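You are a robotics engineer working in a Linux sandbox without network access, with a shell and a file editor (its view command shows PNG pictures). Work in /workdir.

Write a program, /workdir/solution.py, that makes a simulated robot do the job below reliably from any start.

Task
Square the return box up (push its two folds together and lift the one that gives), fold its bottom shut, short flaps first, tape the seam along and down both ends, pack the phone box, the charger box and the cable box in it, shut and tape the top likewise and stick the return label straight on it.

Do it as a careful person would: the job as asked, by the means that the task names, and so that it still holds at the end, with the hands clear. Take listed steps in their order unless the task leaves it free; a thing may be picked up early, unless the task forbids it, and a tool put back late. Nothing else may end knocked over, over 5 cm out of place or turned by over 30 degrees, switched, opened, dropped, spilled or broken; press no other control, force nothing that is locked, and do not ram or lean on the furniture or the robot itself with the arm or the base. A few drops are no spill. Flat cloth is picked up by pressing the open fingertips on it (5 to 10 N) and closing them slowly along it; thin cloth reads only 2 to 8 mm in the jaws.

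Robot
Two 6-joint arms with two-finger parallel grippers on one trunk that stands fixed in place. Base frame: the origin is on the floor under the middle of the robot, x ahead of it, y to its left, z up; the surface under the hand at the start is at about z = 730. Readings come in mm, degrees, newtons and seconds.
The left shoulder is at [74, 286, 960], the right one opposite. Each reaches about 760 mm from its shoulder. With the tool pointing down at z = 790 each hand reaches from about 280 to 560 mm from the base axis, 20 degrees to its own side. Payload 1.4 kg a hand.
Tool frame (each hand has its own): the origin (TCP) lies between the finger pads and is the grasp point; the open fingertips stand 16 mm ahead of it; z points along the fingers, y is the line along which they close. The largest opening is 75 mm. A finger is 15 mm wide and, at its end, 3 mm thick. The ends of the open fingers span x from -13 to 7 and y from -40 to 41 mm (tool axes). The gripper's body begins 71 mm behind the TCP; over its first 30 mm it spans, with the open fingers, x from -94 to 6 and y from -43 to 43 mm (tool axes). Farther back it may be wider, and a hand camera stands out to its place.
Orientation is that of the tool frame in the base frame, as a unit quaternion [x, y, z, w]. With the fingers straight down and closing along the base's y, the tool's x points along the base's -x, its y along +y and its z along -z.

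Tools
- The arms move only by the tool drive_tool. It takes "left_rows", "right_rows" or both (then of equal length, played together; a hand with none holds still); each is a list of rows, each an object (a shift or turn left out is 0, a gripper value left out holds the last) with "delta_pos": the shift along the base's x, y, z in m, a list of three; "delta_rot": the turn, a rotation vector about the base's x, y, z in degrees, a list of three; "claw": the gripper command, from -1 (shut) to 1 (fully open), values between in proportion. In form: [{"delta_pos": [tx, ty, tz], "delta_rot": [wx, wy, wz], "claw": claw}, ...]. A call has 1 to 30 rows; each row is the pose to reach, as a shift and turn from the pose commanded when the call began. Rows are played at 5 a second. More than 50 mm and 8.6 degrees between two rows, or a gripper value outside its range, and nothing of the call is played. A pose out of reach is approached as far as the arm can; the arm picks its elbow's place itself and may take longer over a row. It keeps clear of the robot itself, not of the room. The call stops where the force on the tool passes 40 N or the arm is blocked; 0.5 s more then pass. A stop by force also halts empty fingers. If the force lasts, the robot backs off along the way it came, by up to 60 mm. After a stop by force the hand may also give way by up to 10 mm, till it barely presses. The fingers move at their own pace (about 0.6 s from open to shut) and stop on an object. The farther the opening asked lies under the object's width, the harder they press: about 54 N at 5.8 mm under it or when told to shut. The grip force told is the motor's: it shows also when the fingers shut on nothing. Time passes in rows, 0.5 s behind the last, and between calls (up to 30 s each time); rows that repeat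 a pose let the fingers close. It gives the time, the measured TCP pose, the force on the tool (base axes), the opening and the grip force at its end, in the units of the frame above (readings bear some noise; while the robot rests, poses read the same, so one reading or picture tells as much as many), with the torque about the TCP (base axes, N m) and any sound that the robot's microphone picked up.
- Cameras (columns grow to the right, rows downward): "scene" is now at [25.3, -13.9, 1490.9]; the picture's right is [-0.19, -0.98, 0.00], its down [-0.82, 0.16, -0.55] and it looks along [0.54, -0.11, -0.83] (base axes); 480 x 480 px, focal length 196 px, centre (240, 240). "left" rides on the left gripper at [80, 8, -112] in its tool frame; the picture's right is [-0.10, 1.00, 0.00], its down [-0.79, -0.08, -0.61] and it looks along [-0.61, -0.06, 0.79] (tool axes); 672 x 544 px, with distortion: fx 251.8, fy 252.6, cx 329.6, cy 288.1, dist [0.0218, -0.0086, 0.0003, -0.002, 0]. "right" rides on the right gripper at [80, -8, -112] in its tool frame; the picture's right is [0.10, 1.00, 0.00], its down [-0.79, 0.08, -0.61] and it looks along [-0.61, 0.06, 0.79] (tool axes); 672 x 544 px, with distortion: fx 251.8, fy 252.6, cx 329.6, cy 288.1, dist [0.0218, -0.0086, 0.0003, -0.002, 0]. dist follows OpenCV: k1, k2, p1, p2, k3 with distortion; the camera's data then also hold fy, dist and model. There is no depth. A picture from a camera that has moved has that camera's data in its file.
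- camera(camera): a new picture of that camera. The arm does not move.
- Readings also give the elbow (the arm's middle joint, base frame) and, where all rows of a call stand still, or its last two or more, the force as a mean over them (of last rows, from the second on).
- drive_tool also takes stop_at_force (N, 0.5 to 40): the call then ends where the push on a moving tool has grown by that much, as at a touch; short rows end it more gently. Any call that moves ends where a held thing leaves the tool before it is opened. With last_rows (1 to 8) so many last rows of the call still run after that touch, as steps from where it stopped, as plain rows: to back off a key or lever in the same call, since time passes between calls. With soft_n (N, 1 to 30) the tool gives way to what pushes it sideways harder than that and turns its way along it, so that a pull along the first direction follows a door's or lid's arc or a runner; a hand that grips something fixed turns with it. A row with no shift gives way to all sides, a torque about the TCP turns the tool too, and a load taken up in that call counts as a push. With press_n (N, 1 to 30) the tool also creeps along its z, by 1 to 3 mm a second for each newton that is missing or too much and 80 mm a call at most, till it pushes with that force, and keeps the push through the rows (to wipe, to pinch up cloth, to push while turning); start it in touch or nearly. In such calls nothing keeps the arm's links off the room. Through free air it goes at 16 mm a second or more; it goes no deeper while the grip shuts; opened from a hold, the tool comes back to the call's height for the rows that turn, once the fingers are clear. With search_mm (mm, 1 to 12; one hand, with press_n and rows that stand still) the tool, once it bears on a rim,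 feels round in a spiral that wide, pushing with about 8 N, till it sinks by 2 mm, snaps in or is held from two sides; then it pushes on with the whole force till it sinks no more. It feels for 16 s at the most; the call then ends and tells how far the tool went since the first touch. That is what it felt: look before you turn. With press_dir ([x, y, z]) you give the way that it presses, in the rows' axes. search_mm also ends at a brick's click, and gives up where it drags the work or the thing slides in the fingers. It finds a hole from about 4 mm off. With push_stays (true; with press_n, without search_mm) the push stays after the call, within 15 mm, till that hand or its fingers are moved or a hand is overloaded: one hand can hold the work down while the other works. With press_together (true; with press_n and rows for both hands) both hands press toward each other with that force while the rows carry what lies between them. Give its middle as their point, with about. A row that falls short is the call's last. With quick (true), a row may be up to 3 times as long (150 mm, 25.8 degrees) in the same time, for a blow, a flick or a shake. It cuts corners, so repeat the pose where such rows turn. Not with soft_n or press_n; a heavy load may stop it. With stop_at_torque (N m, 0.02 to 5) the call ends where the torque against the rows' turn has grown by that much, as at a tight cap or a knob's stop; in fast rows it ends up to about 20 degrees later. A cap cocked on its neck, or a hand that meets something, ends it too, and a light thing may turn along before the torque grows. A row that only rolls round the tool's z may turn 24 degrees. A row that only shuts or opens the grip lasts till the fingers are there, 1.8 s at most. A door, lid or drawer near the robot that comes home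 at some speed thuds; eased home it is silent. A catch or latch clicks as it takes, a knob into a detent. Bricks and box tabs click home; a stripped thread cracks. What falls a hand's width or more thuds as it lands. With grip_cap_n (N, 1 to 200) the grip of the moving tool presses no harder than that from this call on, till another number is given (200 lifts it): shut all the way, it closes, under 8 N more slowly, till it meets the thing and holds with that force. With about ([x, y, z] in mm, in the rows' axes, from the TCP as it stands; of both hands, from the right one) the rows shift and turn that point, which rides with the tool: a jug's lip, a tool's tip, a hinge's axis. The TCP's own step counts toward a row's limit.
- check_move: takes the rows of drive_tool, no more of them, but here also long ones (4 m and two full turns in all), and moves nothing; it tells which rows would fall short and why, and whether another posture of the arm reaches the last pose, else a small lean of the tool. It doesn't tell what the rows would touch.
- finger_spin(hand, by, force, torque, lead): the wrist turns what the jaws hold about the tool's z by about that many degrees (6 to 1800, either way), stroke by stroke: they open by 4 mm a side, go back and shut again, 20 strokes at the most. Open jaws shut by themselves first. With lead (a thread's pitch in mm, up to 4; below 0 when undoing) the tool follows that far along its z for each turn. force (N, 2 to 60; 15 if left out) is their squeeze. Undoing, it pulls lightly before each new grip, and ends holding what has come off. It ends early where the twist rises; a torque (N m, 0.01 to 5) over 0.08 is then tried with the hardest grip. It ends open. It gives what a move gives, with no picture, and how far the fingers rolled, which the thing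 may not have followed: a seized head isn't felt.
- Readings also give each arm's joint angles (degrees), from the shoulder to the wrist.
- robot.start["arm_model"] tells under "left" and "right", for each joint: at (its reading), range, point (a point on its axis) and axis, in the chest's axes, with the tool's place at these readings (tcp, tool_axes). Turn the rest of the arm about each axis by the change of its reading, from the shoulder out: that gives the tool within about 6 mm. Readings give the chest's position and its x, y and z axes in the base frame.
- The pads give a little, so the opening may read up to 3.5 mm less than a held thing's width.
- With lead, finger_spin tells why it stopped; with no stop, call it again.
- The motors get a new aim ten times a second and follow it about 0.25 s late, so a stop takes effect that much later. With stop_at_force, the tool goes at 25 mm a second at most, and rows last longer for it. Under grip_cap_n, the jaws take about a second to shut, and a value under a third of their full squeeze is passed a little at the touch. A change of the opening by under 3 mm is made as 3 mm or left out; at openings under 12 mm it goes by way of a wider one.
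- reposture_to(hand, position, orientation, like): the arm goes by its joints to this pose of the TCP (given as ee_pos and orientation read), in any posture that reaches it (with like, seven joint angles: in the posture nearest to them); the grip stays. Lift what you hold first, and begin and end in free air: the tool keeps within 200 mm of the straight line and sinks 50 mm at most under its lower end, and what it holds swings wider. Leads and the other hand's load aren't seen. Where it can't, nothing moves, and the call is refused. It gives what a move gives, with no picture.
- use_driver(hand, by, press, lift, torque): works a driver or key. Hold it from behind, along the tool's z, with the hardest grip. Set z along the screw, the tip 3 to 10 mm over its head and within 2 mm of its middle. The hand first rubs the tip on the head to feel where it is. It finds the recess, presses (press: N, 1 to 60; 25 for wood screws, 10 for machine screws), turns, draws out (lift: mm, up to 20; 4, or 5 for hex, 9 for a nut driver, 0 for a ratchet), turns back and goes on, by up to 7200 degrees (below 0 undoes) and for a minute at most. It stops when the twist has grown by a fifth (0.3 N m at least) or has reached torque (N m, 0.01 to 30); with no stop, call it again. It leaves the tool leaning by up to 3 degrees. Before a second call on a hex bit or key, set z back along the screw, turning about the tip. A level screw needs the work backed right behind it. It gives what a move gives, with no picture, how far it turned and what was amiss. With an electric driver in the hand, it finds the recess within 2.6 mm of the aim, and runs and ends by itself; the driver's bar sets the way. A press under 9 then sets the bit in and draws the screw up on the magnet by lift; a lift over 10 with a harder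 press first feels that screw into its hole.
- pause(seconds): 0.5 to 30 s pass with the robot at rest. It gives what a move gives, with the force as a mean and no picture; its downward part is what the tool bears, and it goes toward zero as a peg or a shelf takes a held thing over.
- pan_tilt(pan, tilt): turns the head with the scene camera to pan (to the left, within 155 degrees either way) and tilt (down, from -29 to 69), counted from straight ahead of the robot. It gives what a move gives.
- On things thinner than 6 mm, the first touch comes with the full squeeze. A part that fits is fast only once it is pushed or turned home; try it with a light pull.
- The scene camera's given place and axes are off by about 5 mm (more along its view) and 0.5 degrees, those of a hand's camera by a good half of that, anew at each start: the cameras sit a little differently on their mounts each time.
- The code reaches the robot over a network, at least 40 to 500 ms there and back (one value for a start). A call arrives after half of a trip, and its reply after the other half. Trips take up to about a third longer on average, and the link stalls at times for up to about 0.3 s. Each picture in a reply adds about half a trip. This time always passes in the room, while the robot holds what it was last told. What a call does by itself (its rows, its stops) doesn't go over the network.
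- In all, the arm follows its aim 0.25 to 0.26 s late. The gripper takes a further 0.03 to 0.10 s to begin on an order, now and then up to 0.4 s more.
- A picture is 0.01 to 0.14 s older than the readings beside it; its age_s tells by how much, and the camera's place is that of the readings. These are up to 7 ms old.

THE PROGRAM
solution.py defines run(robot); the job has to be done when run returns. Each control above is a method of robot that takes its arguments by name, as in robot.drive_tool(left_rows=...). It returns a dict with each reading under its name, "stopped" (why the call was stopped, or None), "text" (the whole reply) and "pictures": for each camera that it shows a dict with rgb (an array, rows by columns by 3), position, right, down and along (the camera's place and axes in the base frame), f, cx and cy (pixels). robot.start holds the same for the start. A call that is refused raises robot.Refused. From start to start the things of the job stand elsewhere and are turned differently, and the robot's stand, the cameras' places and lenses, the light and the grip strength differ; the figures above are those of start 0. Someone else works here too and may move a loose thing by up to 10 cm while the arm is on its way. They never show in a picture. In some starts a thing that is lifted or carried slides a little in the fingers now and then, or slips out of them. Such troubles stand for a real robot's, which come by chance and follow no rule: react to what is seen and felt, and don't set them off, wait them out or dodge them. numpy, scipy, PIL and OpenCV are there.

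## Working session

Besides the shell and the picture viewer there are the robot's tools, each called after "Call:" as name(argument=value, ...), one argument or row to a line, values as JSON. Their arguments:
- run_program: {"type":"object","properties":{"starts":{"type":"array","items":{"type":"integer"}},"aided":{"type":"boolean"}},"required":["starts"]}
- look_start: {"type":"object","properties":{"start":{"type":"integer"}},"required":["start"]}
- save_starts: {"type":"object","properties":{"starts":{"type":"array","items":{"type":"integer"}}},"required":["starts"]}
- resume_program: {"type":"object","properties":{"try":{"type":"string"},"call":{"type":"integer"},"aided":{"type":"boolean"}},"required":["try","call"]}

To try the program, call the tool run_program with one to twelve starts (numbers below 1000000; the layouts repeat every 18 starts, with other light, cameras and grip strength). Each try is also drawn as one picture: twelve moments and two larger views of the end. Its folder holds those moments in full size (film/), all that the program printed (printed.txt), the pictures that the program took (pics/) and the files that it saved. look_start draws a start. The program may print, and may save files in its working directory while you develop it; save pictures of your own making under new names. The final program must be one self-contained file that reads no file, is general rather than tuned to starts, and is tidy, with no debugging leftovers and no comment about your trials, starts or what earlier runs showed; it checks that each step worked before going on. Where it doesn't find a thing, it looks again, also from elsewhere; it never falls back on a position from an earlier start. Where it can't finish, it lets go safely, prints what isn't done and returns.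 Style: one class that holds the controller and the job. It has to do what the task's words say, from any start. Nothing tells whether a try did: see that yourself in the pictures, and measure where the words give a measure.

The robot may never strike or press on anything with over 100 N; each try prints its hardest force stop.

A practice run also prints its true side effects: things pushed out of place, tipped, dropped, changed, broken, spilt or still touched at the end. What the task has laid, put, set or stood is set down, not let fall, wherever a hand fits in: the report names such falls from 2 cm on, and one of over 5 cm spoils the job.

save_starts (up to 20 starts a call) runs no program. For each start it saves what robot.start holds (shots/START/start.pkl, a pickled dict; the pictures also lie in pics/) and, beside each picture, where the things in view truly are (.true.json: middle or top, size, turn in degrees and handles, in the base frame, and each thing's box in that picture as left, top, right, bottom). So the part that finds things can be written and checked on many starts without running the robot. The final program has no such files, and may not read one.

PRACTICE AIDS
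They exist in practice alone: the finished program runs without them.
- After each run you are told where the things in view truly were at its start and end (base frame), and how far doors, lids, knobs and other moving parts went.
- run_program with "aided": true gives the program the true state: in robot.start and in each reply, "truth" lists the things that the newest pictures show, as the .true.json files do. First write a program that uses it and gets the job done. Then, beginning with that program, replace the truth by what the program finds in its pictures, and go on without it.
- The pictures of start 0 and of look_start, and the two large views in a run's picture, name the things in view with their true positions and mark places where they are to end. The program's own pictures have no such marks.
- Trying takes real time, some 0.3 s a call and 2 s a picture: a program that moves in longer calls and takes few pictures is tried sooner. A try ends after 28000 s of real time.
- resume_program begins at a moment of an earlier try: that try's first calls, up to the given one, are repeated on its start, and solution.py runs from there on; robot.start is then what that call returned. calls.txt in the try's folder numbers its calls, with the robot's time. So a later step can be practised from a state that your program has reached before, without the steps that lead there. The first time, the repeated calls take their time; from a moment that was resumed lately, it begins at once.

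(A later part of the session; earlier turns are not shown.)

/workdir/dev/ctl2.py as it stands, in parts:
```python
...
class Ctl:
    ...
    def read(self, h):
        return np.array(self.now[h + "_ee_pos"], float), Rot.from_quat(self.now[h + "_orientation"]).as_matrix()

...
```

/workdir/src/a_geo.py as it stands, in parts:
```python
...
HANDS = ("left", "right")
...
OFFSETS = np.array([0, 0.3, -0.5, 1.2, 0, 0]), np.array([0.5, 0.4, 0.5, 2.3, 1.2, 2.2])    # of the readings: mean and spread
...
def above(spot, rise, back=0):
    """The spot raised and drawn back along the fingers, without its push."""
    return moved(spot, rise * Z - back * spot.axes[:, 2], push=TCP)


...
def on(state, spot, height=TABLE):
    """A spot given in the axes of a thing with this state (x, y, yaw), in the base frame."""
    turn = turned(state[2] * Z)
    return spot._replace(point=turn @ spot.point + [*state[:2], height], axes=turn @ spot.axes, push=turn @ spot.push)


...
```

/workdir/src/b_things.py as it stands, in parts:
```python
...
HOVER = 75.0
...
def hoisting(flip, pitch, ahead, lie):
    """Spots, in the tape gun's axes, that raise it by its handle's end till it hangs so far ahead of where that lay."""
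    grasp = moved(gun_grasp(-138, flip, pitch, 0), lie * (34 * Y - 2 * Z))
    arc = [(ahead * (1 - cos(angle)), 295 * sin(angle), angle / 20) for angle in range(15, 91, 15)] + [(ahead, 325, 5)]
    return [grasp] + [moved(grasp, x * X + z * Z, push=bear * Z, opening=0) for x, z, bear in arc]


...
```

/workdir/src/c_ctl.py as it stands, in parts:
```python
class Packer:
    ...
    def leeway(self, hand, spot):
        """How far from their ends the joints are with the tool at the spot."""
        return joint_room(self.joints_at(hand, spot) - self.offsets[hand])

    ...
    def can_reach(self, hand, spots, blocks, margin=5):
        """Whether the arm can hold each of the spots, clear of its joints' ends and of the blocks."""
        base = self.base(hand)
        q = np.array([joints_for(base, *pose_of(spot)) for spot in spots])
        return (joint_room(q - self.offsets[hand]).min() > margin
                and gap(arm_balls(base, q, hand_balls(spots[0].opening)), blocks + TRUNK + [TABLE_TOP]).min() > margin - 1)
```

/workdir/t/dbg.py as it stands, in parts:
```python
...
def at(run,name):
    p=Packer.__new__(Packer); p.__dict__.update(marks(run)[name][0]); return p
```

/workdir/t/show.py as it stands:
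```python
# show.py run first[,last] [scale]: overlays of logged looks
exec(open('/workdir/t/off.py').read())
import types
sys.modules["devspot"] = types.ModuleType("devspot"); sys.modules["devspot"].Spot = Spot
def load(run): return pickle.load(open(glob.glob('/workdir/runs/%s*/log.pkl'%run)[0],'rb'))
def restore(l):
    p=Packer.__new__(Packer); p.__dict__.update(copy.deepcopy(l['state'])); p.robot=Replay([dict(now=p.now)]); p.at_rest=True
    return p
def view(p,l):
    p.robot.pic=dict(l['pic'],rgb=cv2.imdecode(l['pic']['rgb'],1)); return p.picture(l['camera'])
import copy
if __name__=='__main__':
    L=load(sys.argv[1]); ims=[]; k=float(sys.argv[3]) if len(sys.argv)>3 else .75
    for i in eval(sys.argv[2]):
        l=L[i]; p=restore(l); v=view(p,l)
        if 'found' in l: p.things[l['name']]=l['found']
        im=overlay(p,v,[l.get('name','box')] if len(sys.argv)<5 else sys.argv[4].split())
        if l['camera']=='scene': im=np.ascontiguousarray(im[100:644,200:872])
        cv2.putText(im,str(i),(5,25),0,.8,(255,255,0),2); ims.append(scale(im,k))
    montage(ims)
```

```bash
cd /workdir; sed -n 1,270p src/f_box.py
```

```text
    # ------------------------------------------------------------ the box
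    def expect(self, hand, limit, what):
        if np.linalg.norm(self.miss(hand)) > limit:
            raise RuntimeError(f"the {hand} hand lost {what}")

    def see_box(self):
        self.watch()
        self.look("box")

    def approach(self, **spots):
        """Bring the hands to spots by the box."""
        for hand, spot in spots.items():
            self.travel(hand, spot)
        self.confirm_box()

    def confirm_box(self):
        """Make sure that the box is still where it was last seen."""
        known = self.things["box"].copy()
        for cameras in (["scene"], CAMERAS):
            with contextlib.suppress(RuntimeError):
                if self.look("box", cameras) < 18:
                    self.things["box"] = known
                    return
            self.things["box"] = known.copy()
        raise RuntimeError("the box has been moved")

    def bring_box(self, goal, slack=(24, 6)):
        """Bring the box to within the slack (mm, degrees) of a goal, if it is not there."""
        if self.sealed or self.stance == "lying":
            return self.slide("box", goal, (slack[0], 180))
        for _ in range(4):
            if near(self.things["box"], goal, slack):
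                return
            self.draw_box(goal)
        raise RuntimeError("the box does not come to its place")

    def draw_box(self, goal):
        """Draw the open box toward the goal by one of its long flaps."""
        start = self.things["box"][:3].copy()
        from_above = Spot(np.array([-45, -77, 58.0]), frame(0.9 * X + 0.2 * Y - Z, -X), TCP, 45)
        grasps = [from_above] * int(self.flap("near") < LEANING) + [long_spot(1, self.flap("far")), long_spot(-1, self.flap("near"))]
        for part, grasp in itertools.product((1, 0.5), grasps):
            way = start + np.outer(np.linspace(0, part, 20), np.r_[goal[:2] - start[:2], wrap(goal[2] - start[2])])
            if self.can_reach("left", [self.rim(above(grasp, 0, back), state) for state in way[::19] for back in (0, 55)], self.obstacles(but=["box"])):
                break
        else:
            raise RuntimeError("the box is out of reach")
        self.approach(left=self.rim(above(grasp, 10, 55)))
        self.pinch("left", self.rim(grasp))
        self.go(step=12, turn=3, left=[self.rim(grasp._replace(opening=0), state) for state in way[1:]])
        self.things["box"][:3] = way[-1]
        self.unpinch("left", 0, 55)
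        self.see_box()

    def square_up(self):
        """Push the flat carton's two folds together and lift the right one over, till the carton stays open as a tube."""
        self.clear_table()
        self.slide("box", SQUARING, (15, 6))
        self.move_gun(GUN_STAND, (25, 8))
        self.see_box()
        flat = self.things["box"].copy()
        stop = Spot(-169 * X + 2 * Z, frame(sin(56) * X - cos(56) * Z, -Y), opening=0)
        fork = Spot(174 * X + 2 * Z, turned(-10 * Z) @ frame(-sin(48) * X - cos(48) * Z, -Y), TIP - 3 * Y, 6)

        def fold(angle, push=TCP):
            return on(flat, fork._replace(point=25 * X + 4 * Z + 140 * (cos(angle) * X + sin(angle) * Z), at=TIP + 5 * Y, push=push))

        self.approach(left=on(flat, moved(stop, -16 * X + 45 * Z)), right=on(flat, moved(fork, 16 * X + 45 * Z)))
        self.go(step=15, left=on(flat, moved(stop, -12 * X + 3 * Z)), right=on(flat, moved(fork, 12 * X + 3 * Z)))
        for away, inward, down in ((12, 0, 2), (12, 0, 2), (0, 1, 2.5), (0, 2.5, 2.5), (0, 4, 2.7), (0, 6, 3)):
            self.go(rows=4, left=on(flat, moved(stop, -away * X, push=inward * X - down * Z)),
                    right=on(flat, moved(fork, away * X, push=-inward * X - 1.5 * Z)))
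            self.note("touch")
        for angle, force in ((12, 10), (15, 14), (30, 12), (50, 7), (70, 5), (90, 4), (108, 4)):
            chord = force * unit((190 + 140 * cos(angle)) * X + 140 * sin(angle) * Z)
            self.go(step=10, rows=3, left=on(flat, stop._replace(push=chord[0] * X - 2.5 * Z)), right=fold(angle, -chord))
            self.note("sq", angle)
            if angle >= 30:
                self.expect("right", 30, "the carton's fold")
        self.go(rows=4, left=on(flat, stop), right=fold(110, -8 * Z))
        self.go(left=[on(flat, moved(stop, -away * X + rise * Z)) for away, rise in ((25, 30), (90, 85), (160, 140))])
        for angle, force in ((125, 6), (144, 4), (144, 4), (125, 2), (105, 1), (95, 0)):
            self.go(step=10, rows=3, right=fold(angle, -force * Z))
        self.shift("right", 60 * heading(flat[2]) + 40 * Z, step=10)
        self.things["box"][:4] = *(flat[:2] - 95 * heading(flat[2])[:2]), flat[2], 85
        self.see_box()

    def stand_up(self):
        """Pinch the lying box's upper near flap, hang the box from it and stand it with that end up."""
        place, goal, deep, swivel = (LYING, FILLING, 50, -22) if self.bottom_shut else (SQUARED, FOLDING, 116, 0)
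        self.bring_box(place + 6 * X, (32, 180))
        state = self.things["box"].copy()
        hinge = 70 * cos(state[3]) * X - 46 * Y + (6 + 140 * sin(state[3])) * Z

        def tool(pitch):
            return frame(cos(pitch) * Y - sin(pitch) * Z, X) @ turned(swivel * Y)

        def arc(angle, pitch=80, rise=0):
            return on(goal, Spot(np.hypot(144, 104 + deep) * (sin(angle) * Y + cos(angle) * Z) - 72 * Y + rise * Z, tool(pitch), TCP, None, 0.6 * Z))

        axes, droop = tool(38), state[7]
        edge = hinge - 70 * (cos(droop) * Y + sin(droop) * Z) - 2 * Z
        bite = Spot(edge + 15 * axes[:, 2] + 13 * axes[:, 1] * np.sign(axes[2, 1]), axes, TCP, 66)
        self.approach(right=on(state, above(bite, 35, 55)))
        self.go(step=15, right=[on(state, above(bite, 0, back)) for back in (52, 0)])
        self.grip("right", 0, 40)
        self.note("at")
        lifted = Spot(hinge - 43 * Y + 60 * Z, axes, TCP, 0)
        self.go(rows=8, right=on(state, lifted))
        self.note("bite")
        if not 1 < self.grip("right", 0, 40) < 8:
            raise RuntimeError("the fingers missed the flap")
        hung = Spot(lifted.point + 20 * Y + (25 if self.bottom_shut else 55) * Z, tool(48), TCP, None, 1.3 * Z)
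        self.go(step=12, right=on(state, hung))
        self.go(step=15, turn=4, right=arc(6, 78, 15)._replace(push=1.3 * Z))
        self.go(step=10, right=[arc(angle) for angle in np.linspace(6, np.degrees(np.arctan2(144, 104 + deep)), 4)])
        self.go(rows=2, right=self.aim["right"]._replace(push=TCP))
        self.grip("right", 26)
        self.stance, self.things["box"] = "standing", np.r_[goal, state[3], 0, 0, 0, 0]
        self.go(right=on(goal, Spot(62 * Y + (149 + deep) * Z, tool(68), TCP)))
        self.see_box()

    def rim(self, spot, state=None):
        """A spot given from the middle of the standing box's rim, in the base frame. A skewed box is taken as squared up on its near wall."""
        if state is None:
            x, y, yaw, skew = self.things["box"][:4]
            state = np.array([x, y, yaw]) + 72 * (heading(yaw + 90) - heading(yaw + skew))
        return on(state, spot, TABLE + (90 if self.bottom_shut else 158))

    def flap(self, name):
        return self.things["box"][4 + FLAPS.index(name)]

    def set_flaps(self, **angles):
        for name, angle in angles.items():
            self.things["box"][4 + FLAPS.index(name)] = angle

    def pinch(self, hand, spot):
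        """Close the fingers on a flap."""
        self.go(step=20, **{hand: spot})
        if not 1 < self.grip(hand, 0) < 8:
            raise RuntimeError("the fingers missed the flap")

    def unpinch(self, hand, rise=25, back=60):
        self.go(rows=2, **{hand: self.aim[hand]._replace(push=TCP, opening=None)})
        self.grip(hand, 30)
        self.go(**{hand: above(self.aim[hand]._replace(opening=None), rise, back)})

    def press_short(self, side, upto, holder):
        """Push a short flap over with closed fingers, while the other hand steadies the box."""
        hand, angles = OTHER[holder], np.arange(0, upto + 1, 5)
        pushes = [short_spot(side, angle, force=np.interp(angle, (0, 25, 40, 65, 95), (0, 5, 6, 6, 4.3))) for angle in angles]
        brace = side * heading(self.things["box"][2])
        holds = [self.aim[holder]._replace(opening=0, push=np.interp(angle, (0, 20, 45, 75), (0, 3.4, 3, 0)) * brace) for angle in angles]
        self.go(rows=2, **{hand: [self.rim(spot) for spot in pushes], holder: holds})
        self.note("short")
        self.expect(hand, 20, "the short flap")

    def crease_right(self):
        """Overbend the right flap, so that it stays leaning in."""
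        steady = self.rim(Spot(np.array([-45, -72, 58.0]), frame(X - Z, -X), TCP, 45))
        self.approach(left=above(steady, 25, 60), right=self.rim(moved(short_spot(1, 0, 22, lean=0.45), 10 * X + 50 * Z)))
        self.pinch("left", steady)
        self.go(step=20, right=self.rim(short_spot(1, 0, 18)))
        self.press_short(1, 105, "left")
        self.go(right=[self.rim(short_spot(1, angle)) for angle in (100, 85, 70, 55)] + [self.rim(short_spot(1, 0, -20, 100, lean=0.35))])
        self.unpinch("left")
        self.things["box"][:4] = *self.rim(Spot(TCP, np.eye(3))).point[:2], self.things["box"][2], 90
        self.set_flaps(right=55)

    def fold_shorts(self):
        """Fold the left flap in, and hold both short flaps down under the right hand's open fingers."""
        steady = self.rim(Spot(np.array([45, -72, 58.0]), frame(0.3 * X - Z, -X), TCP, 45))
        self.approach(right=above(steady, 60), left=self.rim(above(short_spot(-1, 0, 25), 50)))
        self.go(step=20, left=self.rim(short_spot(-1, 0, 25)))
        self.pinch("right", steady)
        self.press_short(-1, 100, "right")
        self.go(left=[self.rim(short_spot(-1, 100, rho=rho, force=245 / rho)) for rho in (50, 44, 38)])
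        self.unpinch("right", 55, 0)
        astride = [moved(short_spot(1, angle, force=np.interp(angle, (50, 100), (0, 3.4)), lean=0.45), 77 * Y - 38 * X, opening=OPEN)
                   for angle in range(30, 101, 5)]
        self.go(right=[self.rim(spot) for spot in (above(astride[0], 55), *astride)])
        hold = Spot(30 * Y - 2 * Z, astride[0].axes, push=-6.9 * Z)
        self.go(step=15, left=moved(self.aim["left"], 70 * Z - 60 * heading(self.things["box"][2]), push=TCP), right=self.rim(hold))
        self.note("held")
        self.expect("right", 20, "the short flaps")
        self.set_flaps(left=100, right=100)

    def fold_long(self, side, goal):
        """Pinch a long flap (-1 near, 1 far) at its left end, overbend it, and draw the box by it to the goal."""
        name = "near" if side < 0 else "far"
        ready = self.rim(above(long_spot(side, self.flap(name)), 0, 55))
        self.travel("left", ready) if side < 0 else self.approach(left=ready)
        self.pinch("left", self.rim(long_spot(side, self.flap(name))))
        self.note("pinched")
        self.go(left=[self.rim(long_spot(side, angle)._replace(opening=0, push=-3 * Z)) for angle in np.linspace(self.flap(name), 76, 17)[1:]])
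        self.note("long")
        if np.linalg.norm(self.miss("left")) > 20:
            self.go(rows=6, left=self.rim(long_spot(side, self.flap(name))._replace(opening=0)))
            raise RuntimeError(f"the {name} flap does not fold in")
        self.set_flaps(**{name: 76})
        if side < 0:
            self.shift("right", 100 * Z, step=25)
            self.watch("right")
        else:
            self.go(rows=15, left=self.aim["left"])
        leaning = [long_spot(side, angle)._replace(opening=0) for angle in np.linspace(76, 42, 6)[1:]]
        self.go(left=[self.rim(spot) for spot in leaning])
        self.go(step=10, turn=3, left=self.rim(leaning[-1], goal))
        self.things["box"][:3] = goal
        self.set_flaps(left=86, right=86, **{name: 42})
        self.unpinch("left", 0, 55)

    def crease(self):
        """Fold the upper flaps in, the short ones first, so far that they stay leaning in."""
        if self.flap("near") < LEANING:
            self.bring_box(FOLDING)
            if self.flap("right") < 30:
                self.crease_right()
                self.see_box()
            if self.flap("right") < 30:
                raise RuntimeError("the right flap springs back")
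            self.fold_shorts()
            self.fold_long(-1, FOLDING)
            self.see_box()
        if self.flap("far") < LEANING < self.flap("near"):
            self.bring_box(FOLDING, (40, 12))
            self.fold_long(1, TAPING)
            self.see_box()
        if min(self.things["box"][4:]) < LEANING:
            raise RuntimeError("a flap springs back")

    # ------------------------------------------------------------ the tape
    def roller(self, along, rise, tilt, onward=0, down=0):
        """The gun's roller so far along the seam from right to left and so high over the top, pushing on and down."""
        origin, axes = self.in_hand("right")
        gun = frame(-Y, sin(tilt) * X - cos(tilt) * Z)
        return self.rim(Spot(self.trim - along * X + (6 + rise) * Z, gun @ axes.T, origin + axes @ ROLLER, None, -onward * X - down * Z))

    def roll(self, *pose, feel=TCP, step=10, **options):
        """Lead the roller on and steer it over the seam. Along feel it bears on the box, which tells where that face is."""
        self.go(step=step, right=self.roller(*pose), **options)
        miss = self.miss("right") @ turned(self.things["box"][2] * Z)
        self.note("roll", pose, self.trim.round())
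        self.trim += np.clip(miss * feel - 0.6 * (miss + self.trim) * Y, -10, 10)

    def hold_longs(self):
        """Press both long flaps shut under the left hand's two fingertips."""
        def hold(rise, opening=OPEN, force=0, along=-60):
            return self.rim(Spot(along * X + (8 + rise) * Z, frame(sin(42) * X - cos(42) * Z, -X), np.array([3, 0, 16.0]), opening, -force * Z))

        self.approach(left=hold(85, along=-80))
        self.go(step=15, left=[hold(60), hold(35)])
        self.go(left=[hold(35 - 33 * t, OPEN - 32 * t, 8 * t) for t in np.linspace(0, 1, 10)[1:]] + [hold(2, 39, 9), hold(2, 36, 10), hold(2, 32, 10.3)])
        self.note("hold")
        self.expect("left", 20, "the long flaps")
        self.set_flaps(left=92, right=92, near=88, far=88)

    def tape(self):
        """Lay one strip of tape up the right end, along the seam and down the left end, and cut it."""
        tail = 46 if self.bottom_shut else 57
        self.move_gun(GUN_STAND, (25, 8))
        self.take("gun", lambda: ("right", gun_grasp(-48, 0, 12, 0)))
        self.shift("right", 200 * Z, step=20)
        self.trim[:] = 0
        self.travel("right", self.roller(-160, 44, -20))
        self.go(right=self.roller(-160, -26, -20))
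        self.hold_longs()
        self.note("ready")
        self.look("gun", ["right"])
```

```bash
cd /workdir; sed -n 271,480p src/f_box.py; cat src/g_job.py src/z_run.py
```

```text
        if np.linalg.norm(self.things["gun"][:3]) > 10 or np.linalg.norm(self.things["gun"][3:]) > 6:
            raise RuntimeError("the tape gun has slid in the fingers")
        self.confirm_box()
        self.roll(-135, 2 - tail, -20, step=25)
        self.roll(-120, -tail, -20, rows=3)
        self.roll(-107, -tail, -20, 4.5, rows=8)
        for pose in ((-107, -30, -20, 4.5, -1), (-107, -14, -20, 4, -1), (-108, 0, -20, 2.5, -1), (-100, 15, -20, 1.2), (-86, 16, -18, 0.8), (-82, 13, -16, 0.8, 3.5)):
            self.roll(*pose, rows=4)
        self.roll(-72, 13, -15, 1, 5.5, rows=4, feel=Z)
        for pose in ((-40, 13, -10, 1, 6), (0, 13, -5, 1, 7)):
            self.roll(*pose, rows=3)
        aside = Spot(np.array([-40, 52, 6.0]), frame(sin(65) * heading(-40) - cos(65) * Z, -heading(-40)) @ turned(-45 * Z), opening=0)
        self.go(rows=6, left=self.aim["left"]._replace(push=TCP))
        self.shift("left", 30 * Z - 30 * heading(self.things["box"][2]))
        self.go(left=self.rim(moved(aside, 35 * Z - 20 * X)))
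        self.go(step=10, left=self.rim(above(aside, 4)))
        self.go(rows=2, left=[self.rim(aside._replace(push=-force * Z)) for force in (5, 9)])
        self.roll(45, 13, 15, 0, 6)
        self.roll(82, 13, 35, 0, 5, feel=Z)
        self.go(left=self.rim(aside._replace(push=-11 * Z - 2 * X)))
        for pose in ((100, 13, 37, 0, 3), (112, 4, 38, 0, 1.5), (113, -12, 42, -1, 1.5), (111, -20, 46, -4, 1.5)):
            self.roll(*pose, rows=3)
        self.roll(111, -30, 50, -6, 1.5, step=6)
        self.roll(111, -tail, 50, -6.5, 1.5, step=6)
        self.heard.clear()
        for tilt in (44, 38, 32):
            self.roll(110, -tail, tilt, -6.5, 1.2, turn=3)
            if "snap" in self.heard:
                break
        self.roll(130, 2 - tail, 32, rows=4)
        self.roll(122, 50, 15)
        self.go(rows=4, left=self.rim(aside))
        self.shift("left", 50 * Z - 20 * heading(self.things["box"][2]))
        self.go(right=self.roller(-100, 84, 0))
        self.travel("right", above(self.holding("right", GUN_STAND), 200))
        self.lower("right", GUN_STAND)
        self.shift("right", 110 * Z)

    def taped(self):
        """Whether the cameras show tape all along the seam and well down both ends."""
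        self.watch("left")
        self.assume("right", END_VIEW)
        self.look("box")
        views = [self.picture(camera) for camera in CAMERAS]
        faces = [(Z, [(along, 0, 6) for along in range(-90, 91, 15)])] + [(side * X, [(99 * side, 0, 6 - down) for down in (10, 18, 26, 34)]) for side in (-1, 1)]
        for normal, points in faces:
            middle, turn = pose_of(self.rim(Spot(TCP, np.eye(3), TCP)))
            points = middle + (np.array(points)[:, None] + np.outer((-52, 52, -9, 9), Y)) @ turn.T
            facing = [view for view in views if unit(self.eye(view)[0] - points.mean((0, 1))) @ turn @ normal > 0.35]
            orange = np.ma.masked_invalid([sample(view.tones, project(view, self.eye(view), points)) @ [1, -1, 0] for view in facing]).reshape(-1, len(points), 4)
            more = (orange[..., 2:] - orange[..., :2].mean(-1, keepdims=True)).mean(0).filled(0)
            self.note("tape", len(facing), more.min(1).round(2))
            if more.min() < 0.13:
                return False
        return True

    def seal(self):
        """Shut the creased flaps and tape them."""
        if min(self.things["box"][6:]) < 80 or not self.taped():
            self.bring_box(TAPING + 6 * X, (18, 6))
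            self.tape()
        if not self.taped():
            raise RuntimeError("the tape does not cover the seam and both ends")
        self.sealed, self.things["box"][3:] = True, 90

    # ------------------------------------------------------------ turning and packing
    def lay_down(self):
        """Hang the box between two fingertips near its open end, so that it swings over, and set it on its far wall."""
        def tips(share, height, away=0, squeeze=0):
            ahead, bear = cos(38) * Y - sin(38) * Z, 0.13 * squeeze * Z * (height > 102)
            aslant = frame(cos(24) * ahead - sin(24) * X, np.cross(ahead, X)) @ turned(12 * Z)
            level = turned(-14 * (1 - share) * Z) @ frame(sin(74) * X - cos(74) * Z, -X)
            left = Spot(-(99 + away) * X + height * Z, level, np.array([-11, 0, 16.0]), 0, bear + squeeze * X)
            right = Spot((99 + away) * X + height * Z, aslant, np.array([6, 3, 16.0]), 0, bear - squeeze * X)
            return [on(start + share * (LYING - start), spot) for spot in (left, right)]

        def play(pairs, **options):
            self.go(left=[pair[0] for pair in pairs], right=[pair[1] for pair in pairs], **options)

        self.bring_box(TAPING + 14 * X, (22, 180))
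        start = self.things["box"][:3] - 55 * heading(self.things["box"][2] + 90)
        self.approach(**dict(zip(HANDS, tips(0, 125, 42))))
        play([tips(0, 102 + rise, away) for rise, away in ((5, 28), (0, 15), (0, 8), (0, 2))], rows=2)
        play([tips(0, 102, 0, 5)] * 2, rows=5)
        self.note("hung")
        play([tips(share, np.interp(share, np.linspace(0, 1, 5), (102, 142, 169, 182, 179)), 0, 5) for share in np.linspace(0, 1, 17)[1:]], rows=2)
        play([tips(1, 128, 0, 5)], step=4)
        self.note("down")
        play([tips(1, 128)], rows=4)
        self.stance, self.bottom_shut, self.sealed = "lying", True, False
        self.things["box"] = np.r_[LYING + 14 * heading(LYING[2] + 90), 90, 0, 0, 0, 0]
        play([tips(1, 128 + rise, away) for rise, away in ((0, 15), (30, 30), (70, 45))])
        self.see_box()

    def pack(self, name):
        """Put an item into the open box."""
        def choose():
            grasp = self.packing_grasp(name)
            if not grasp:
                raise RuntimeError(f"the {name} cannot be taken where it lies")
            return "left", grasp

        def place(turn):
            origin, axes = self.in_hand("left")
            return np.array([*self.rim(Spot(u * X + w * Y, axes)).point[:2], self.things["box"][2] + turn - bearing(axes[0])])

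        def over(turn):
            return self.holding("left", place(turn), TABLE + 184)

        u, w, turns, floor = PACKING[name][2:]
        self.bring_box(FILLING, (13, 5))
        if not self.packing_grasp(name):
            self.clear_table()
        self.take(name, choose)
        self.shift("left", HOVER * Z, step=20)
        turn = max(turns, key=lambda turn: self.leeway("left", over(turn)))
        self.travel("left", over(turn))
        self.note("over")
        self.look("box")
        self.go(left=over(turn))
        self.lower("left", place(turn), TABLE + floor, ITEMS[name][1] + 8)
        self.note("packed")
        self.shift("left", (175 - floor) * Z, step=25)
        del self.things[name]

    # ------------------------------------------------------------ the label
    def label_fits(self, place, swivel):
        """Whether, with the box at this place and the fingers turned so far on the label, it can be peeled and stuck."""
        others = self.obstacles(but=["box", "label"])
        return (self.can_reach("left", [self.rim(spot, place) for spot in laying(swivel)[::2]], self.obstacles(but=["box"]))
                and self.can_reach("right", [self.rim(dab(*pose), place) for pose in ((45, 24, 14), (39, 0, 60), (-45, 24, 14))], others)
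                and self.can_reach("left", peeling(self.things["label"], swivel), others + self.parts("box", True, np.r_[place, self.things["box"][3:]])))

    def plan_label(self):
        """A place for the box and a turn of the fingers on the label that leave room for the errors of sliding."""
        state = self.things["box"]
        places = map(np.array, itertools.product(range(390, 500, 15), range(-330, -140, 20), state[2:3]))
        plans = sorted(itertools.product(places, range(-30, 31, 5)), key=lambda plan: np.linalg.norm(plan[0] - state[:3]) + 4 * abs(plan[1]))
        for place, swivel in plans:
            if all(self.label_fits(place + off, swivel) for off in (TCP, 12 * Y + 6 * Z, 12 * X, -12 * X - 6 * Z)) and self.room_round("box", [np.r_[place, state[3:]]]) > 25:
                return place
        raise RuntimeError("no hand can bring the label to the box")

    def peel_label(self):
        """Slide the box out of the way, pinch the end of the label that stands out from its feeder, and draw it off."""
        self.see_box()
        self.look("label")
        for _ in range(5):
            swivels = [swivel for swivel in range(-30, 31, 5) if self.label_fits(self.things["box"][:3], swivel)]
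            if not swivels:
                self.bring_box(self.plan_label(), (14, 180))
                self.watch()
                continue
            swivel = min(swivels[1:-1] or swivels, key=abs)
            self.travel("left", peeling(self.things["label"], swivel)[0])
            if self.look("label") < 15:
                break
        else:
            raise RuntimeError("the label is out of reach")
        path = peeling(self.things["label"], swivel)
        self.go(step=20, left=path[1])
        drift = -0.7 * self.miss("left")
        self.note("before")
        self.go(step=8, left=[moved(spot, drift) for spot in path[2:4]])
        self.note("in")
        if self.grip("left", 0) > 3:
            raise RuntimeError("the fingers missed the label")
        self.swivel, self.things["feeder"] = swivel, self.things.pop("label")
        self.go(step=8, left=path[4:])

    def lay_label(self):
        """Let the label's hanging end down on the box, pin it there and draw the fingers out from under it."""
        self.travel("left", self.rim(laying(self.swivel)[0]))
        self.things["label"] = self.things["feeder"].copy()
        if self.measure("label", [self.picture("scene")], 10, 8) > FITS:
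            self.swivel, self.things["label"] = None, self.things.pop("feeder")
            raise RuntimeError("the label has stayed on its feeder")
        del self.things["label"]
        self.look("box", ["scene", "right"])
        path = [self.rim(spot) for spot in laying(self.swivel)]
        self.go(left=path[1])
        drift = -0.7 * self.miss("left")
        self.note("over")
        self.go(step=5, turn=3, left=[moved(spot, drift) for spot in path[2:6]])
        self.note("laid")
        self.things["sticker"] = np.array([*self.rim(dab(0, 0)).point[:2], self.things["box"][2]])
        self.travel("right", self.rim(dab(39, 0, 60)))
        self.go(step=15, right=self.rim(dab(39, 0, 4)))
        self.go(rows=4, right=self.rim(dab(39, 0, 0, 5)))
        self.swivel = None
        self.go(rows=4, left=path[6])
        self.go(step=5, left=path[7:11])
        self.go(left=path[11])
        self.shift("right", 60 * Z)

    def press_label(self):
        """Press the label down all over, and see that it lies straight on the top."""
        self.watch("left")
        self.travel("right", self.rim(dab(39, 0, 60)))
        places = ((39, 0), (0, 0), (-39, 0), (-45, -24), (-45, 24), (0, 24), (0, -24), (45, -24), (45, 24))
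        self.go(rows=2, right=[self.rim(dab(*place, *touch)) for place in places for touch in ((14,), (2,), (0, 7), (0, 7), (2,), (14,))])
        self.shift("right", 60 * Z)
        self.see_box()
        self.look("sticker")
        self.labelled = near(self.things["sticker"], np.array([*self.rim(dab(0, 0)).point[:2], self.things["box"][2]]), (30, 8))

    # ------------------------------------------------------------ the job
    def gun_is_back(self):
        return "gun" not in self.homes or "gun" not in self.carried() and not self.lie["gun"] and near(self.things["gun"], self.homes["gun"], (25, 15))

    def put_gun_back(self):
        if self.sealed and self.room_round("gun", [self.homes["gun"]]) < 12:
            self.bring_box(TAPING)
        self.move_gun(self.homes["gun"], (20, 10))

    def undone(self):
        """What is left to do, in order, each with the step that does it."""
        if not self.surveyed:
            return [("find the things, fold, pack, tape and label the box", self.survey)]
        skew, *flaps = self.things["box"][3:]
        bottom, lying, folded = not self.bottom_shut, self.stance == "lying", min(flaps) > LEANING
        steps = [(bottom and lying and skew < 65, "square the box up", self.square_up),
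                 (bottom and lying, "stand the box bottom up", self.stand_up),
                 (bottom and not folded, "fold the bottom shut", self.crease),
                 (bottom and not self.sealed, "tape the bottom", self.seal),
                 (bottom, "turn the box over", self.lay_down),
                 (bottom or lying, "stand the box upright", self.stand_up),
                 *((name in self.things, f"pack the {name} box", functools.partial(self.pack, name)) for name in ITEMS),
                 (bottom or not folded, "fold the top shut", self.crease),
                 (bottom or not self.sealed, "tape the top", self.seal),
                 ("label" in self.things, "take the label", self.peel_label),
                 ("sticker" not in self.things, "lay the label on the box", self.lay_label),
                 (not self.labelled, "press the label on straight", self.press_label),
                 (not self.gun_is_back(), "put the tape gun back", self.put_gun_back)]
        return [(what, step) for due, what, step in steps if due]

    def attempt(self, *steps):
        """Do the steps; give what went wrong, if anything did."""
        try:
            for step in steps:
                step()
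        except (RuntimeError, ValueError, self.robot.Refused) as trouble:
            return trouble

    def work(self):
        """Do the job. Where a step goes wrong, get clear, look everything over and go on from what is seen."""
        tries, trouble = Counter(), None
        while self.undone() and tries[self.undone()[0][0]] < TRIES:
            what, step = self.undone()[0]
            tries[what] += 1
            trouble = self.attempt(step)
            if trouble:
                self.attempt(self.recover, self.review)
        if not self.gun_is_back() and self.attempt(self.put_gun_back):
            self.attempt(self.recover)
        for hand in HANDS:
            self.attempt(functools.partial(self.park, hand))
        if self.undone():
            print(f"Not done: {'; '.join(what for what, _ in self.undone())}.", f"Last trouble: {trouble}." * bool(trouble))
        else:
            print("The box is folded, packed, taped and labelled.")

    def recover(self):
        """Take the hands off the work, and put what they carry back where it came from."""
        self.rebase()
        for hand in HANDS:
            with contextlib.suppress(RuntimeError):
                has_label = hand == "left" and self.swivel is not None
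                if not self.held[hand] and not has_label and self.opening[hand] < self.width(hand) + 1:
                    self.grip(hand, min(OPEN, self.width(hand) + 22))
                rest = self.aim[hand]
                retreats = [above(rest, rise, back) for rise, back in ((50, 0),) * bool(self.held[hand]) + ((25, 55), (0, 55), (40, 0), (0, 25))]
                self.go(step=15, **{hand: next((spot for spot in retreats if self.leeway(hand, spot) > 4), rest)})
        for hand in HANDS:
            with contextlib.suppress(RuntimeError):
                if self.held[hand]:
                    self.carry(hand, self.held[hand].source, 30)

    def review(self):
        """Look the table over for whatever may have moved."""
        if not self.surveyed:
            return
        self.park()
        view, lost = self.picture("scene"), {}
        for name in (*ITEMS, "gun"):
            if name in self.things and name not in self.carried():
                lost[name] = self.things[name].copy()
                if self.measure(name, [view], 10, 8) > FITS:
                    del lost[name]
                else:
                    del self.things[name]
        for name, state in lost.items():
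            fits = [(0.4, self.lie[name], state)]
            for self.lie[name] in LIES[name]:
                if self.discover(name, view):
                    fits.append((self.measure(name, [view], 10, 8) - 0.04 * self.lie[name], self.lie[name], self.things[name]))
            self.note("review", name, *["%.2f %d %s;" % (fit[0], fit[1], ints(fit[2])) for fit in fits])
            _, self.lie[name], self.things[name] = max(fits, key=lambda fit: fit[0])
        self.review_box()

    def review_box(self):
        """Find out how the box stands and how far it is folded."""
        self.watch()
        views, known, shut = [self.picture(camera) for camera in CAMERAS], self.things["box"], self.bottom_shut
        forms = [(self.stance, shut, known[3:])]
        if self.sealed:
            forms += [("lying", True, (90, 0, 0, 0, 0))] * (not shut)
        else:
            forms += [("lying", shut, (skew, 0, 0, 0, 0)) for skew in ((90,) if shut else (2, 25, 55, 85))]
            forms += [("standing", shut, (90 if shut or any(flaps) else 82, *flaps)) for flaps in FOLDS]
        fits = []
        for self.stance, self.bottom_shut, form in forms:
            self.things["box"] = np.r_[known[:3], form]
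            fits.append((self.measure("box", views, 150, 60) + 0.03 * (not fits), self.stance, self.bottom_shut, self.things["box"]))
        self.note("review", *["%.2f %s %s;" % (fit[0], fit[1][0], ints(fit[3][3:])) for fit in sorted(fits, key=lambda fit: -fit[0])[:2]])
        _, self.stance, self.bottom_shut, self.things["box"] = max([(FITS, forms[0][0], shut, known), *fits], key=lambda fit: fit[0])
        self.sealed &= self.stance == "standing"


def run(robot):
    Packer(robot).work()
```

```bash
cd /workdir; cat mk; cat t/dbg.py; cat t/q1.py; cat t/plan.py; cat t/s2.py; cat t/devtail.py
```

```text
#!/bin/bash
# mk [script]: build solution.py, with a dev script or plain
cd /workdir
if [ -n "$1" ]; then cat src/[a-y]_*.py t/devtail.py t/$1.py > solution.py; else cat src/[a-z]_*.py | grep -v 'self.note(\|self.share' > solution.py; fi
python3 -m py_compile solution.py && wc -l solution.py
exec(open('/workdir/t/show.py').read().split("if __name__")[0])
def marks(run): return pickle.load(open(glob.glob('/workdir/runs/%s*/marks.pkl'%run.replace('/.',''))[0] if '/.' not in run else '/workdir/runs/%s/marks.pkl'%run,'rb'))
def at(run,name):
    p=Packer.__new__(Packer); p.__dict__.update(marks(run)[name][0]); return p
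exec(open('/workdir/t/dbg.py').read())
def fix(p):
    p.__dict__.setdefault('lie',Counter()); p.__dict__.setdefault('lagged',Counter()); return p
def relook(run,idx,name,start=None):
    L=load(run); p=fix(restore(L[idx[0]])); V=[]
    for i in idx: p.now=L[i]['state']['now']; V.append(view(p,L[i]))
    it=iter(V); p.picture=lambda c: next(it)
    m=p.measure; out=[]
    def meas(*a):
        s=m(*a); out.append('%d:%.2f'%(p.lie[name],s)); return s
    p.measure=meas; t=time.time()
    if start is not None: p.things[name]=np.array(start,float)
    try: p.look(name,[0]*len(idx))
    except RuntimeError as e: out.append('FAIL')
    print(run,idx,name,out,p.lie[name],p.things[name].round(),'truth',np.round(L[idx[0]].get('truth',[0])),'%.1fs'%(time.time()-t)); return p,V
def rediscover(run,i,name):
    L=load(run); p=fix(restore(L[i])); v=view(p,L[i]); del p.things[name]; out=[]
    for p.lie[name] in LIES[name]:
        s,f=p.find(name,v)
        if p.discover(name,v): out.append((p.lie[name],round(f,2),round(p.measure(name,[v],10,8),2),p.things[name].round().tolist()))
        else: out.append((p.lie[name],round(f,2)))
    print(run,i,name,out)
if 1:
    ims=[]
    for a in (('113_start118',[94],'phone'),('113_start113',[81],'charger'),('113_start113',[82],'charger'),('113_start113',[76],'charger'),('113_start117',[18],'charger'),('113_start120',[61,62],'gun'),('113_start120',[62],'gun')):
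        p,V=relook(*a); ims+=[scale(overlay(p,V[-1],[a[2]]),.7)]
    rediscover('113_start118',90,'phone'); rediscover('113_start113',77,'charger'); rediscover('113_start120',57,'gun'); rediscover('113_start113',77,'gun'); rediscover('113_start113',77,'cable'); rediscover('113_start120',57,'phone'); rediscover('113_start120',57,'charger')
    montage(ims)
exec(open('off.py').read())
TRUE[10]['gun']=np.array([558,-683,-5.])
class P(Packer):
    def travel(s,h,spot,**k):
        s.aim[h]=spot
        if s.held[h]: s.say('(detour)')
    def go(s,step=0,rows=0,**k):
        for h,sp in k.items(): s.aim[h]=sp[-1] if isinstance(sp,list) else sp
    def park(s,*a): pass
    def joints(s,h): return PARK
    def look(s,*a): return 0
    def miss(s,h): return TCP
    def where(s,h): return s.aim[h].point
    def say(s,*a): s.text+=' '.join(map(str,a))+' '
    def grip(s,h,o,force=0): return GRIPS[s.cur][0]
    def take(s,name,choose):
        s.cur=name; h,g=Packer.take(s,name,choose)
        if name=='gun': s.say('g[%d %s]'%(g.point[0],turn_of(g.axes@frame(-Z,X*np.sign(g.axes[0,0])).T).round().astype(int)[:2]))
        return h,g
    def lower(s,h,st,*a):  s.say(s.cur[:2],*np.int32(st),';'); Packer.lower(s,h,st,*a)
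    def plan_slide(s,n,g,turn):
        touches,way=Packer.plan_slide(s,n,g,turn); s.say('slide',n,len(way),*['%s%.0f'%(h[0],np.degrees(np.arccos(-t.axes[2,2]))) for h,t in touches.items()],';'); return touches,way
rng=np.random.default_rng(int(sys.argv[3]) if len(sys.argv)>3 else 0); shove=len(sys.argv)>2 and sys.argv[2]=='shove'
for s in eval(sys.argv[1]):
    L=log(s); p=P(Replay(L)); p.text=''; p.at_rest=True; p.aim={h:Spot(TCP,np.eye(3)) for h in HANDS}; P.joints=Packer.joints; v,=views_of(p,L,[0]); P.joints=lambda s,h:PARK; p.map_table(v); put(p,TRUE[s]); t=time.time()
    p.offsets={h:rng.normal(*OFFSETS) for h in HANDS}; what=''
    while shove:
        n=rng.choice(['phone','charger','cable','gun','box']); st=p.things[n].copy(); st[:3]+=rng.uniform(50,100)*heading(rng.uniform(0,360))+rng.uniform(-12,12)*Z
        if p.room_round(n,[st])>10 and gap(np.array([[*st[:2],TABLE,0]]),[p.table])<1: p.things[n]=st; what='%s->%s'%(n,st[:3].round().astype(int)); break
    try:
        p.clear_table(); p.slide('box',SQUARING,(15,6))
        home=p.things['gun'].copy(); p.move_gun(GUN_STAND,(25,8)); p.things.pop('box'); p.move_gun(home,(20,10))
        if not shove: print(s,p.text,'t%.0f'%(time.time()-t),flush=True)
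    except RuntimeError as e: print(s,what,p.text,'ERR',e,flush=True)


RESUME, LOUD, RETRY, PEEK, STOP = ("110_start14", "crease0"), True, 4, (), None
def script(p):
    p.now = p.robot.start
    for c in CAMERAS: p.picture(c)
    print("truth", ints(p.truth("box")), "mine", ints(p.things["box"]))
    print(p.now["right_contact_force"], p.now["left_contact_force"], p.where("right"), p.where("left"), p.robot.T.get("return box"))


import pickle, copy, time, traceback, glob
import sys, types, os
T0 = os.popen('date +%T').read().strip()
sys.modules["devspot"] = types.ModuleType("devspot"); sys.modules["devspot"].Spot = Spot; Spot.__module__ = "devspot"
np.set_printoptions(suppress=True, linewidth=220, precision=1)
PEEK, STOP = (), None
NAMES = dict(phone='phone box', charger='charger box', cable='cable box', label='return label', gun='red tape gun', sticker='return label', leaflet='box leaflet')


class Counting:
    def __init__(s, robot):
        s.r, s.n, s.T, s.start, s.Refused = robot, 0, {}, robot.start, robot.Refused
    def __getattr__(s, name):
        def call(**k):
            r = getattr(s.r, name)(**k)
            s.n += 1
            s.last = r
            odd = [(k, v) for k, v in r.items() if "out of reach" in k or k == "stopped" and v]
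            if odd: say("  ! %d %s %s" % (s.n, name, str(odd)[:200]), True, s.n)
            for t in r.get("truth") or []:
                s.T[t["name"].replace("return box ", "")] = dict(t, n=s.n)
            return r
        return call


FULL = []


def say(line, always=False, n=0):
    FULL.append("%d %s" % (n, line))
    if LOUD or always: print(line)


def ints(v):
    return " ".join("%d" % round(x) if np.isfinite(x) else "?" for x in np.ravel(v))


class Dev(Packer):
    gauge, troubles_ = None, 0
    def __init__(self, robot):
        super().__init__(Counting(robot))
        self.marks_, self.log_ = {}, []
    def state_(self):
        return {k: v for k, v in self.__dict__.items() if k not in ("robot", "marks_", "log_", "troubles_")}
    def mark(self, name):
        self.now = {k: v for k, v in self.now.items() if k not in ("pictures", "truth")}
        FULL.append("%d @ %s t%.0f %s" % (self.robot.n, name, self.now["time"], os.popen("date +%T").read().strip()))
        self.marks_[name] = copy.deepcopy((self.state_(), self.robot.n, self.robot.T))
        print("@", name, self.robot.n, end="\n" if LOUD else " ")
    def resume(self, run, name):
        state, self.robot.n, self.robot.T = pickle.load(open(glob.glob("/workdir/runs/%s/marks.pkl" % run)[0], "rb"))[name]
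        self.__dict__.update(state); self.at_rest = False
    def note(self, *what):
        line = " ".join(map(str, ["  ", *what, *["%s[%s] w%.1f" % (h[0], ints(self.miss(h) @ turned(self.things["box"][2] * Z)), self.width(h)) for h in HANDS]]))
        say(line, what[0] == "review", self.robot.n)
        if what[0] in PEEK:
            for c in CAMERAS: self.picture(c)
            print("peek#%d" % (len(self.log_) - 3), "truth", ints(self.truth("box", self.robot.n - 4)), "mine", ints(self.things["box"]))
    def picture(self, camera):
        view = super().picture(camera)
        self.now = {k: v for k, v in self.now.items() if k not in ("pictures", "truth")}
        self.log_.append(dict(camera=camera, pic=self.robot.last["pictures"][camera], n=self.robot.n, state=copy.deepcopy(self.state_())))
        return view
    def to_mine(self, p):
        p = np.array(p, float)
        return p if self.gauge is None else turned(self.gauge[2] * Z) @ p + [*self.gauge[:2], 0]
    def truth(self, name, since=0):
        T = {k: t for k, t in self.robot.T.items() if t["n"] > since}
        g = 0 if self.gauge is None else self.gauge[2]
        if name != "box":
            t = T.get(NAMES[name])
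            return np.r_[self.to_mine(t["centre"])[:2], t["yaw"] + g] if t else np.full(3, np.nan)
        H = {k: (self.to_mine(t["pivot"]), t["now"]) for k, t in T.items() if "flap" in k and "pivot" in t}
        end = "top" if self.bottom_shut else "bottom"
        P = lambda s: np.mean([H[k][0] for k in ("%s top flap" % s, "%s bottom flap" % s) if k in H] or [np.full(3, np.nan)], 0)
        F = lambda s: H.get("%s %s flap" % (s, end), (0, np.nan))[1]
        if self.stance == "standing":
            E = lambda s: H.get("%s %s flap" % (s, end), (P(s),))[0]
            sides = sorted(("left", "right"), key=lambda s: -E(s)[1]) + sorted(("front", "back"), key=lambda s: E(s) @ heading(self.things["box"][2] + 90))
            u, w = E(sides[1]) - E(sides[0]), E(sides[3]) - E(sides[2])
            return np.r_[np.nanmean([E(sides[0]) + u / 2, E(sides[2]) + w / 2], 0)[:2], bearing(u), wrap(bearing(w) - bearing(u)), [F(s) for s in sides]]
        if self.things["box"][3] < 10 and "return box" in T:
            t = T["return box"]
            return np.r_[self.to_mine(t["centre"] + 70 * heading(t["yaw"]))[:2], t["yaw"] + g]
        u, w = P("right") - P("left"), P("back") - P("front")
        return np.r_[(P("left") + u / 2)[:2], bearing(u), np.degrees(np.arctan2(w[2], w @ unit(u))), [F(s) for s in ("left", "right", "front", "back")]]
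    def calibrate(self, views):
        tally = super().calibrate(views)
        names = [n for n in ("phone", "charger", "cable", "label", "gun") if n in self.things and np.isfinite(self.truth(n)[0])]
        if names:
            A, B = np.array([self.truth(n)[:2] for n in names]), np.array([self.things[n][:2] for n in names])
            ok = np.linalg.norm(A - B, axis=1) < 30
            a, b = (A[ok] - A[ok].mean(0)) @ [1, 1j], (B[ok] - B[ok].mean(0)) @ [1, 1j]
            turn = np.degrees(np.angle((b * a.conj()).sum()))
            self.gauge = np.r_[B[ok].mean(0) - turned(turn * Z)[:2, :2] @ A[ok].mean(0), turn]
            print("gauge", self.gauge, "share %.2f" % np.divide(*sum(tally.values()).sum(0)))
        return tally
    def look(self, name, *a, **k):
        n, first, err, before = self.robot.n, len(self.log_), None, self.things[name].copy()
        try:
            return super().look(name, *a, **k)
        except RuntimeError as e:
            err = e
            raise
        finally:
            t, s = self.truth(name, n), self.things[name]
            for l in self.log_[first:]:
                l.update(name=name, truth=t, found=s.copy(), first=first, T=copy.deepcopy({k: v for k, v in self.robot.T.items() if v["n"] > n}))
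            if name in self.carried():
                t = self.robot.T.get(NAMES[name]); c = self.parts(name, True)
                h = next(h for h in HANDS if self.held[h] and self.held[h].name == name)
                o, a = self.in_hand(h); pos, ax = self.tool(h)
                mid = pos + ax @ (o + a @ (Z * (29 if name == "gun" else ITEMS[name][2] / 2)))
                say(" ".join(map(str, ["inhand#%d" % first, name, "FAIL" if err else "", s, "true-mine uwz", ints((self.to_mine(t["centre"]) - mid) @ turned(self.things["box"][2] * Z)) if t else "?", "| %.2f %d" % self.share])), err, n)
                t = s = before = np.zeros(3)
            d = s[:len(t)] - t
            d[2] = wrap(d[2], 360 if name == "gun" else 90 if name == "sticker" else 180)
            if name in self.carried(): pass
            else:
                say(" ".join(["look#%d" % first, name, "FAIL" if err else "", ints(s), "| err", ints(d), "| exp", ints((before - s)[:3]), "| %.2f %d" % self.share]), err or np.nanmax(np.r_[0, np.abs(d[:3])]) > 7 or np.abs(before - s)[:2].max() > 25, n)
    def attempt(self, *steps):
        name = getattr(steps[0], "__name__", None) or steps[0].args[0]
        if name not in ("recover", "left", "right"):
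            key = name + str(sum(k.rstrip("0123456789") == name for k in self.marks_))
            self.mark(key)
            if key == STOP: raise KeyboardInterrupt
        trouble = super().attempt(*steps)
        if trouble:
            print("TROUBLE", self.robot.n, repr(trouble), [f.name + ":%d" % f.lineno for f in traceback.extract_tb(trouble.__traceback__)][1:][-4:])
            self.troubles_ += 1
            if self.troubles_ > RETRY: raise KeyboardInterrupt
        return trouble


def run(robot):
    p = Dev(robot)
    if RESUME: p.resume(*RESUME)
    try:
        script(p)
    except (Exception, KeyboardInterrupt) as e:
        print("ERR", p.robot.n, repr(e), [(f.name, f.lineno) for f in traceback.extract_tb(e.__traceback__)][1:][-5:])
    finally:
        pickle.dump(p.marks_, open("marks.pkl", "wb"))
        open("full.txt", "w").write("\n".join(FULL))
        for l in p.log_: l["pic"] = dict(l["pic"], rgb=cv2.imencode(".png", np.asarray(l["pic"]["rgb"], np.uint8))[1])
        pickle.dump(p.log_, open("log.pkl", "wb"))
        print("end", p.robot.n, "t%.0f" % p.now["time"], "cpu %.0f" % time.process_time(), "pics", len(p.log_), T0, os.popen("date +%T").read().strip())
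```

```bash
cd /workdir; ./mk s1; cd t; cat > q2.py <<'EOF'
exec(open('/workdir/t/dbg.py').read())
p=at('113_start120/.','seal1'); p.__dict__.setdefault('lie',Counter())
print(p.things, p.table, p.homes)
p.offsets={h:OFFSETS[0].copy() for h in HANDS}
def margin(state,spots):
    return min(p.leeway('right',on(state,s)) for s in spots)
for flip in (0,180):
    res=[]
    for pitch in range(-48,49,12):
        down=hoisting(flip,pitch,290,0); down=down+[above(down[0],HOVER)]
        for x in range(330,521,30):
            for y in range(-620,-420,30):
                for yaw in range(-180,180,15):
                    st=np.array([x,y,yaw*1.]); 
                    if p.leeway('right',on(st,down[-2]))<8: continue
                    m=margin(st,down)
                    if m>8 and p.can_reach('right',[on(st,s._replace(opening=60)) for s in down],[]): res.append((round(m),pitch,x,y,yaw))
    res.sort(reverse=True); print(flip,len(res),res[:40])
EOF
time python3 q2.py
```

```text
2024 solution.py
{'leaflet': array([ 773.68, -290.84,  -88.8 ]), 'box': array([ 430.1 , -154.43,  -49.53,   90.44,   84.39,   85.61,   38.97,   43.2 ]), 'label': array([640.79,  13.6 , -64.77]), 'charger': array([459.79, 209.72,  89.9 ]), 'cable': array([550.01, 225.05,  90.47]), 'phone': array([328.93, 207.96,  -0.35]), 'gun': array([ 577.4 , -462.09,  105.5 ])} (array([ 539.81, -265.61,  730.  ]), array([[ 1.  , -0.01,  0.  ],
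       [ 0.01,  1.  ,  0.  ],
       [ 0.  ,  0.  ,  1.  ]]), array([340.12, 577.43,   0.  ])) {'phone': array([405.84, 110.48, -17.31]), 'charger': array([ 323.29, -120.31, -148.32]), 'cable': array([ 451.67,  -15.43, -145.03]), 'gun': array([ 546.03, -624.95,    9.23])}
0 584 [(47, -48, 510, -500, 165), (47, -48, 510, -500, 150), (47, -48, 480, -560, 150), (47, -48, 450, -590, 150), (46, -48, 510, -440, 165), (46, -48, 510, -470, 165), (46, -48, 480, -530, 150), (46, -48, 450, -560, 150), (46, -48, 450, -590, 135), (46, -48, 420, -620, 135), (45, -48, 510, -470, 150), (45, -48, 480, -500, 150), (45, -48, 420, -620, 150), (45, -48, 390, -620, 135), (44, -48, 480, -470, 165), (44, -48, 480, -500, 165), (44, -48, 480, -530, 165), (44, -48, 480, -560, 165), (44, -48, 480, -560, 135), (44, -48, 450, -530, 150), (44, -48, 420, -590, 150), (44, -48, 420, -590, 135), (43, -48, 510, -440, 150), (43, -48, 510, -530, 165), (43, -48, 480, -440, 165), (43, -48, 480, -470, 150), (43, -48, 450, -560, 135), (43, -48, 450, -620, 150), (43, -48, 420, -560, 150), (43, -48, 360, -620, 135), (42, -48, 510, -440, -180), (42, -48, 480, -530, 135), (42, -48, 480, -590, 165), (42, -48, 450, -500, 150), (42, -48, 420, -560, 135), (42, -48, 390, -590, 135), (42, -48, 390, -620, 150), (41, -48, 510, -470, -180), (41, -48, 510, -530, 150), (41, -48, 450, -500, 165)]
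180 183 [(35, -48, 390, -470, 15), (34, -48, 420, -470, -75), (34, -48, 360, -560, -90), (34, -48, 330, -560, 0), (33, -48, 420, -500, -75), (33, -48, 390, -470, -75), (32, -48, 390, -500, 15), (32, -48, 330, -560, -90), (31, -48, 360, -470, 15), (30, -48, 450, -440, -60), (30, -48, 390, -500, -75), (30, -48, 360, -530, 0), (30, -48, 360, -590, -90), (30, -48, 330, -530, 0), (30, -48, 330, -590, -90), (29, -48, 420, -440, 30), (29, -48, 420, -440, 15), (29, -48, 390, -560, -90), (29, -48, 360, -500, 15), (28, -48, 450, -440, -75), (28, -48, 420, -470, 15), (28, -48, 390, -530, -75), (28, -48, 360, -560, 0), (28, -48, 330, -590, 0), (28, -48, 330, -620, -90), (27, -48, 390, -440, 15), (27, -48, 390, -530, -90), (27, -48, 390, -560, -75), (27, -48, 360, -440, 15), (27, -48, 360, -470, -75), (27, -48, 360, -530, -90), (27, -48, 330, -530, -90), (27, -48, 330, -620, -105), (26, -48, 450, -470, -75), (26, -48, 420, -440, -75), (26, -48, 360, -530, 15), (26, -48, 330, -590, -15), (25, -48, 390, -530, 0), (24, -48, 420, -440, -60), (24, -48, 420, -470, 30)]
real	0m10.741s
user	0m10.565s
sys	0m0.091s
```

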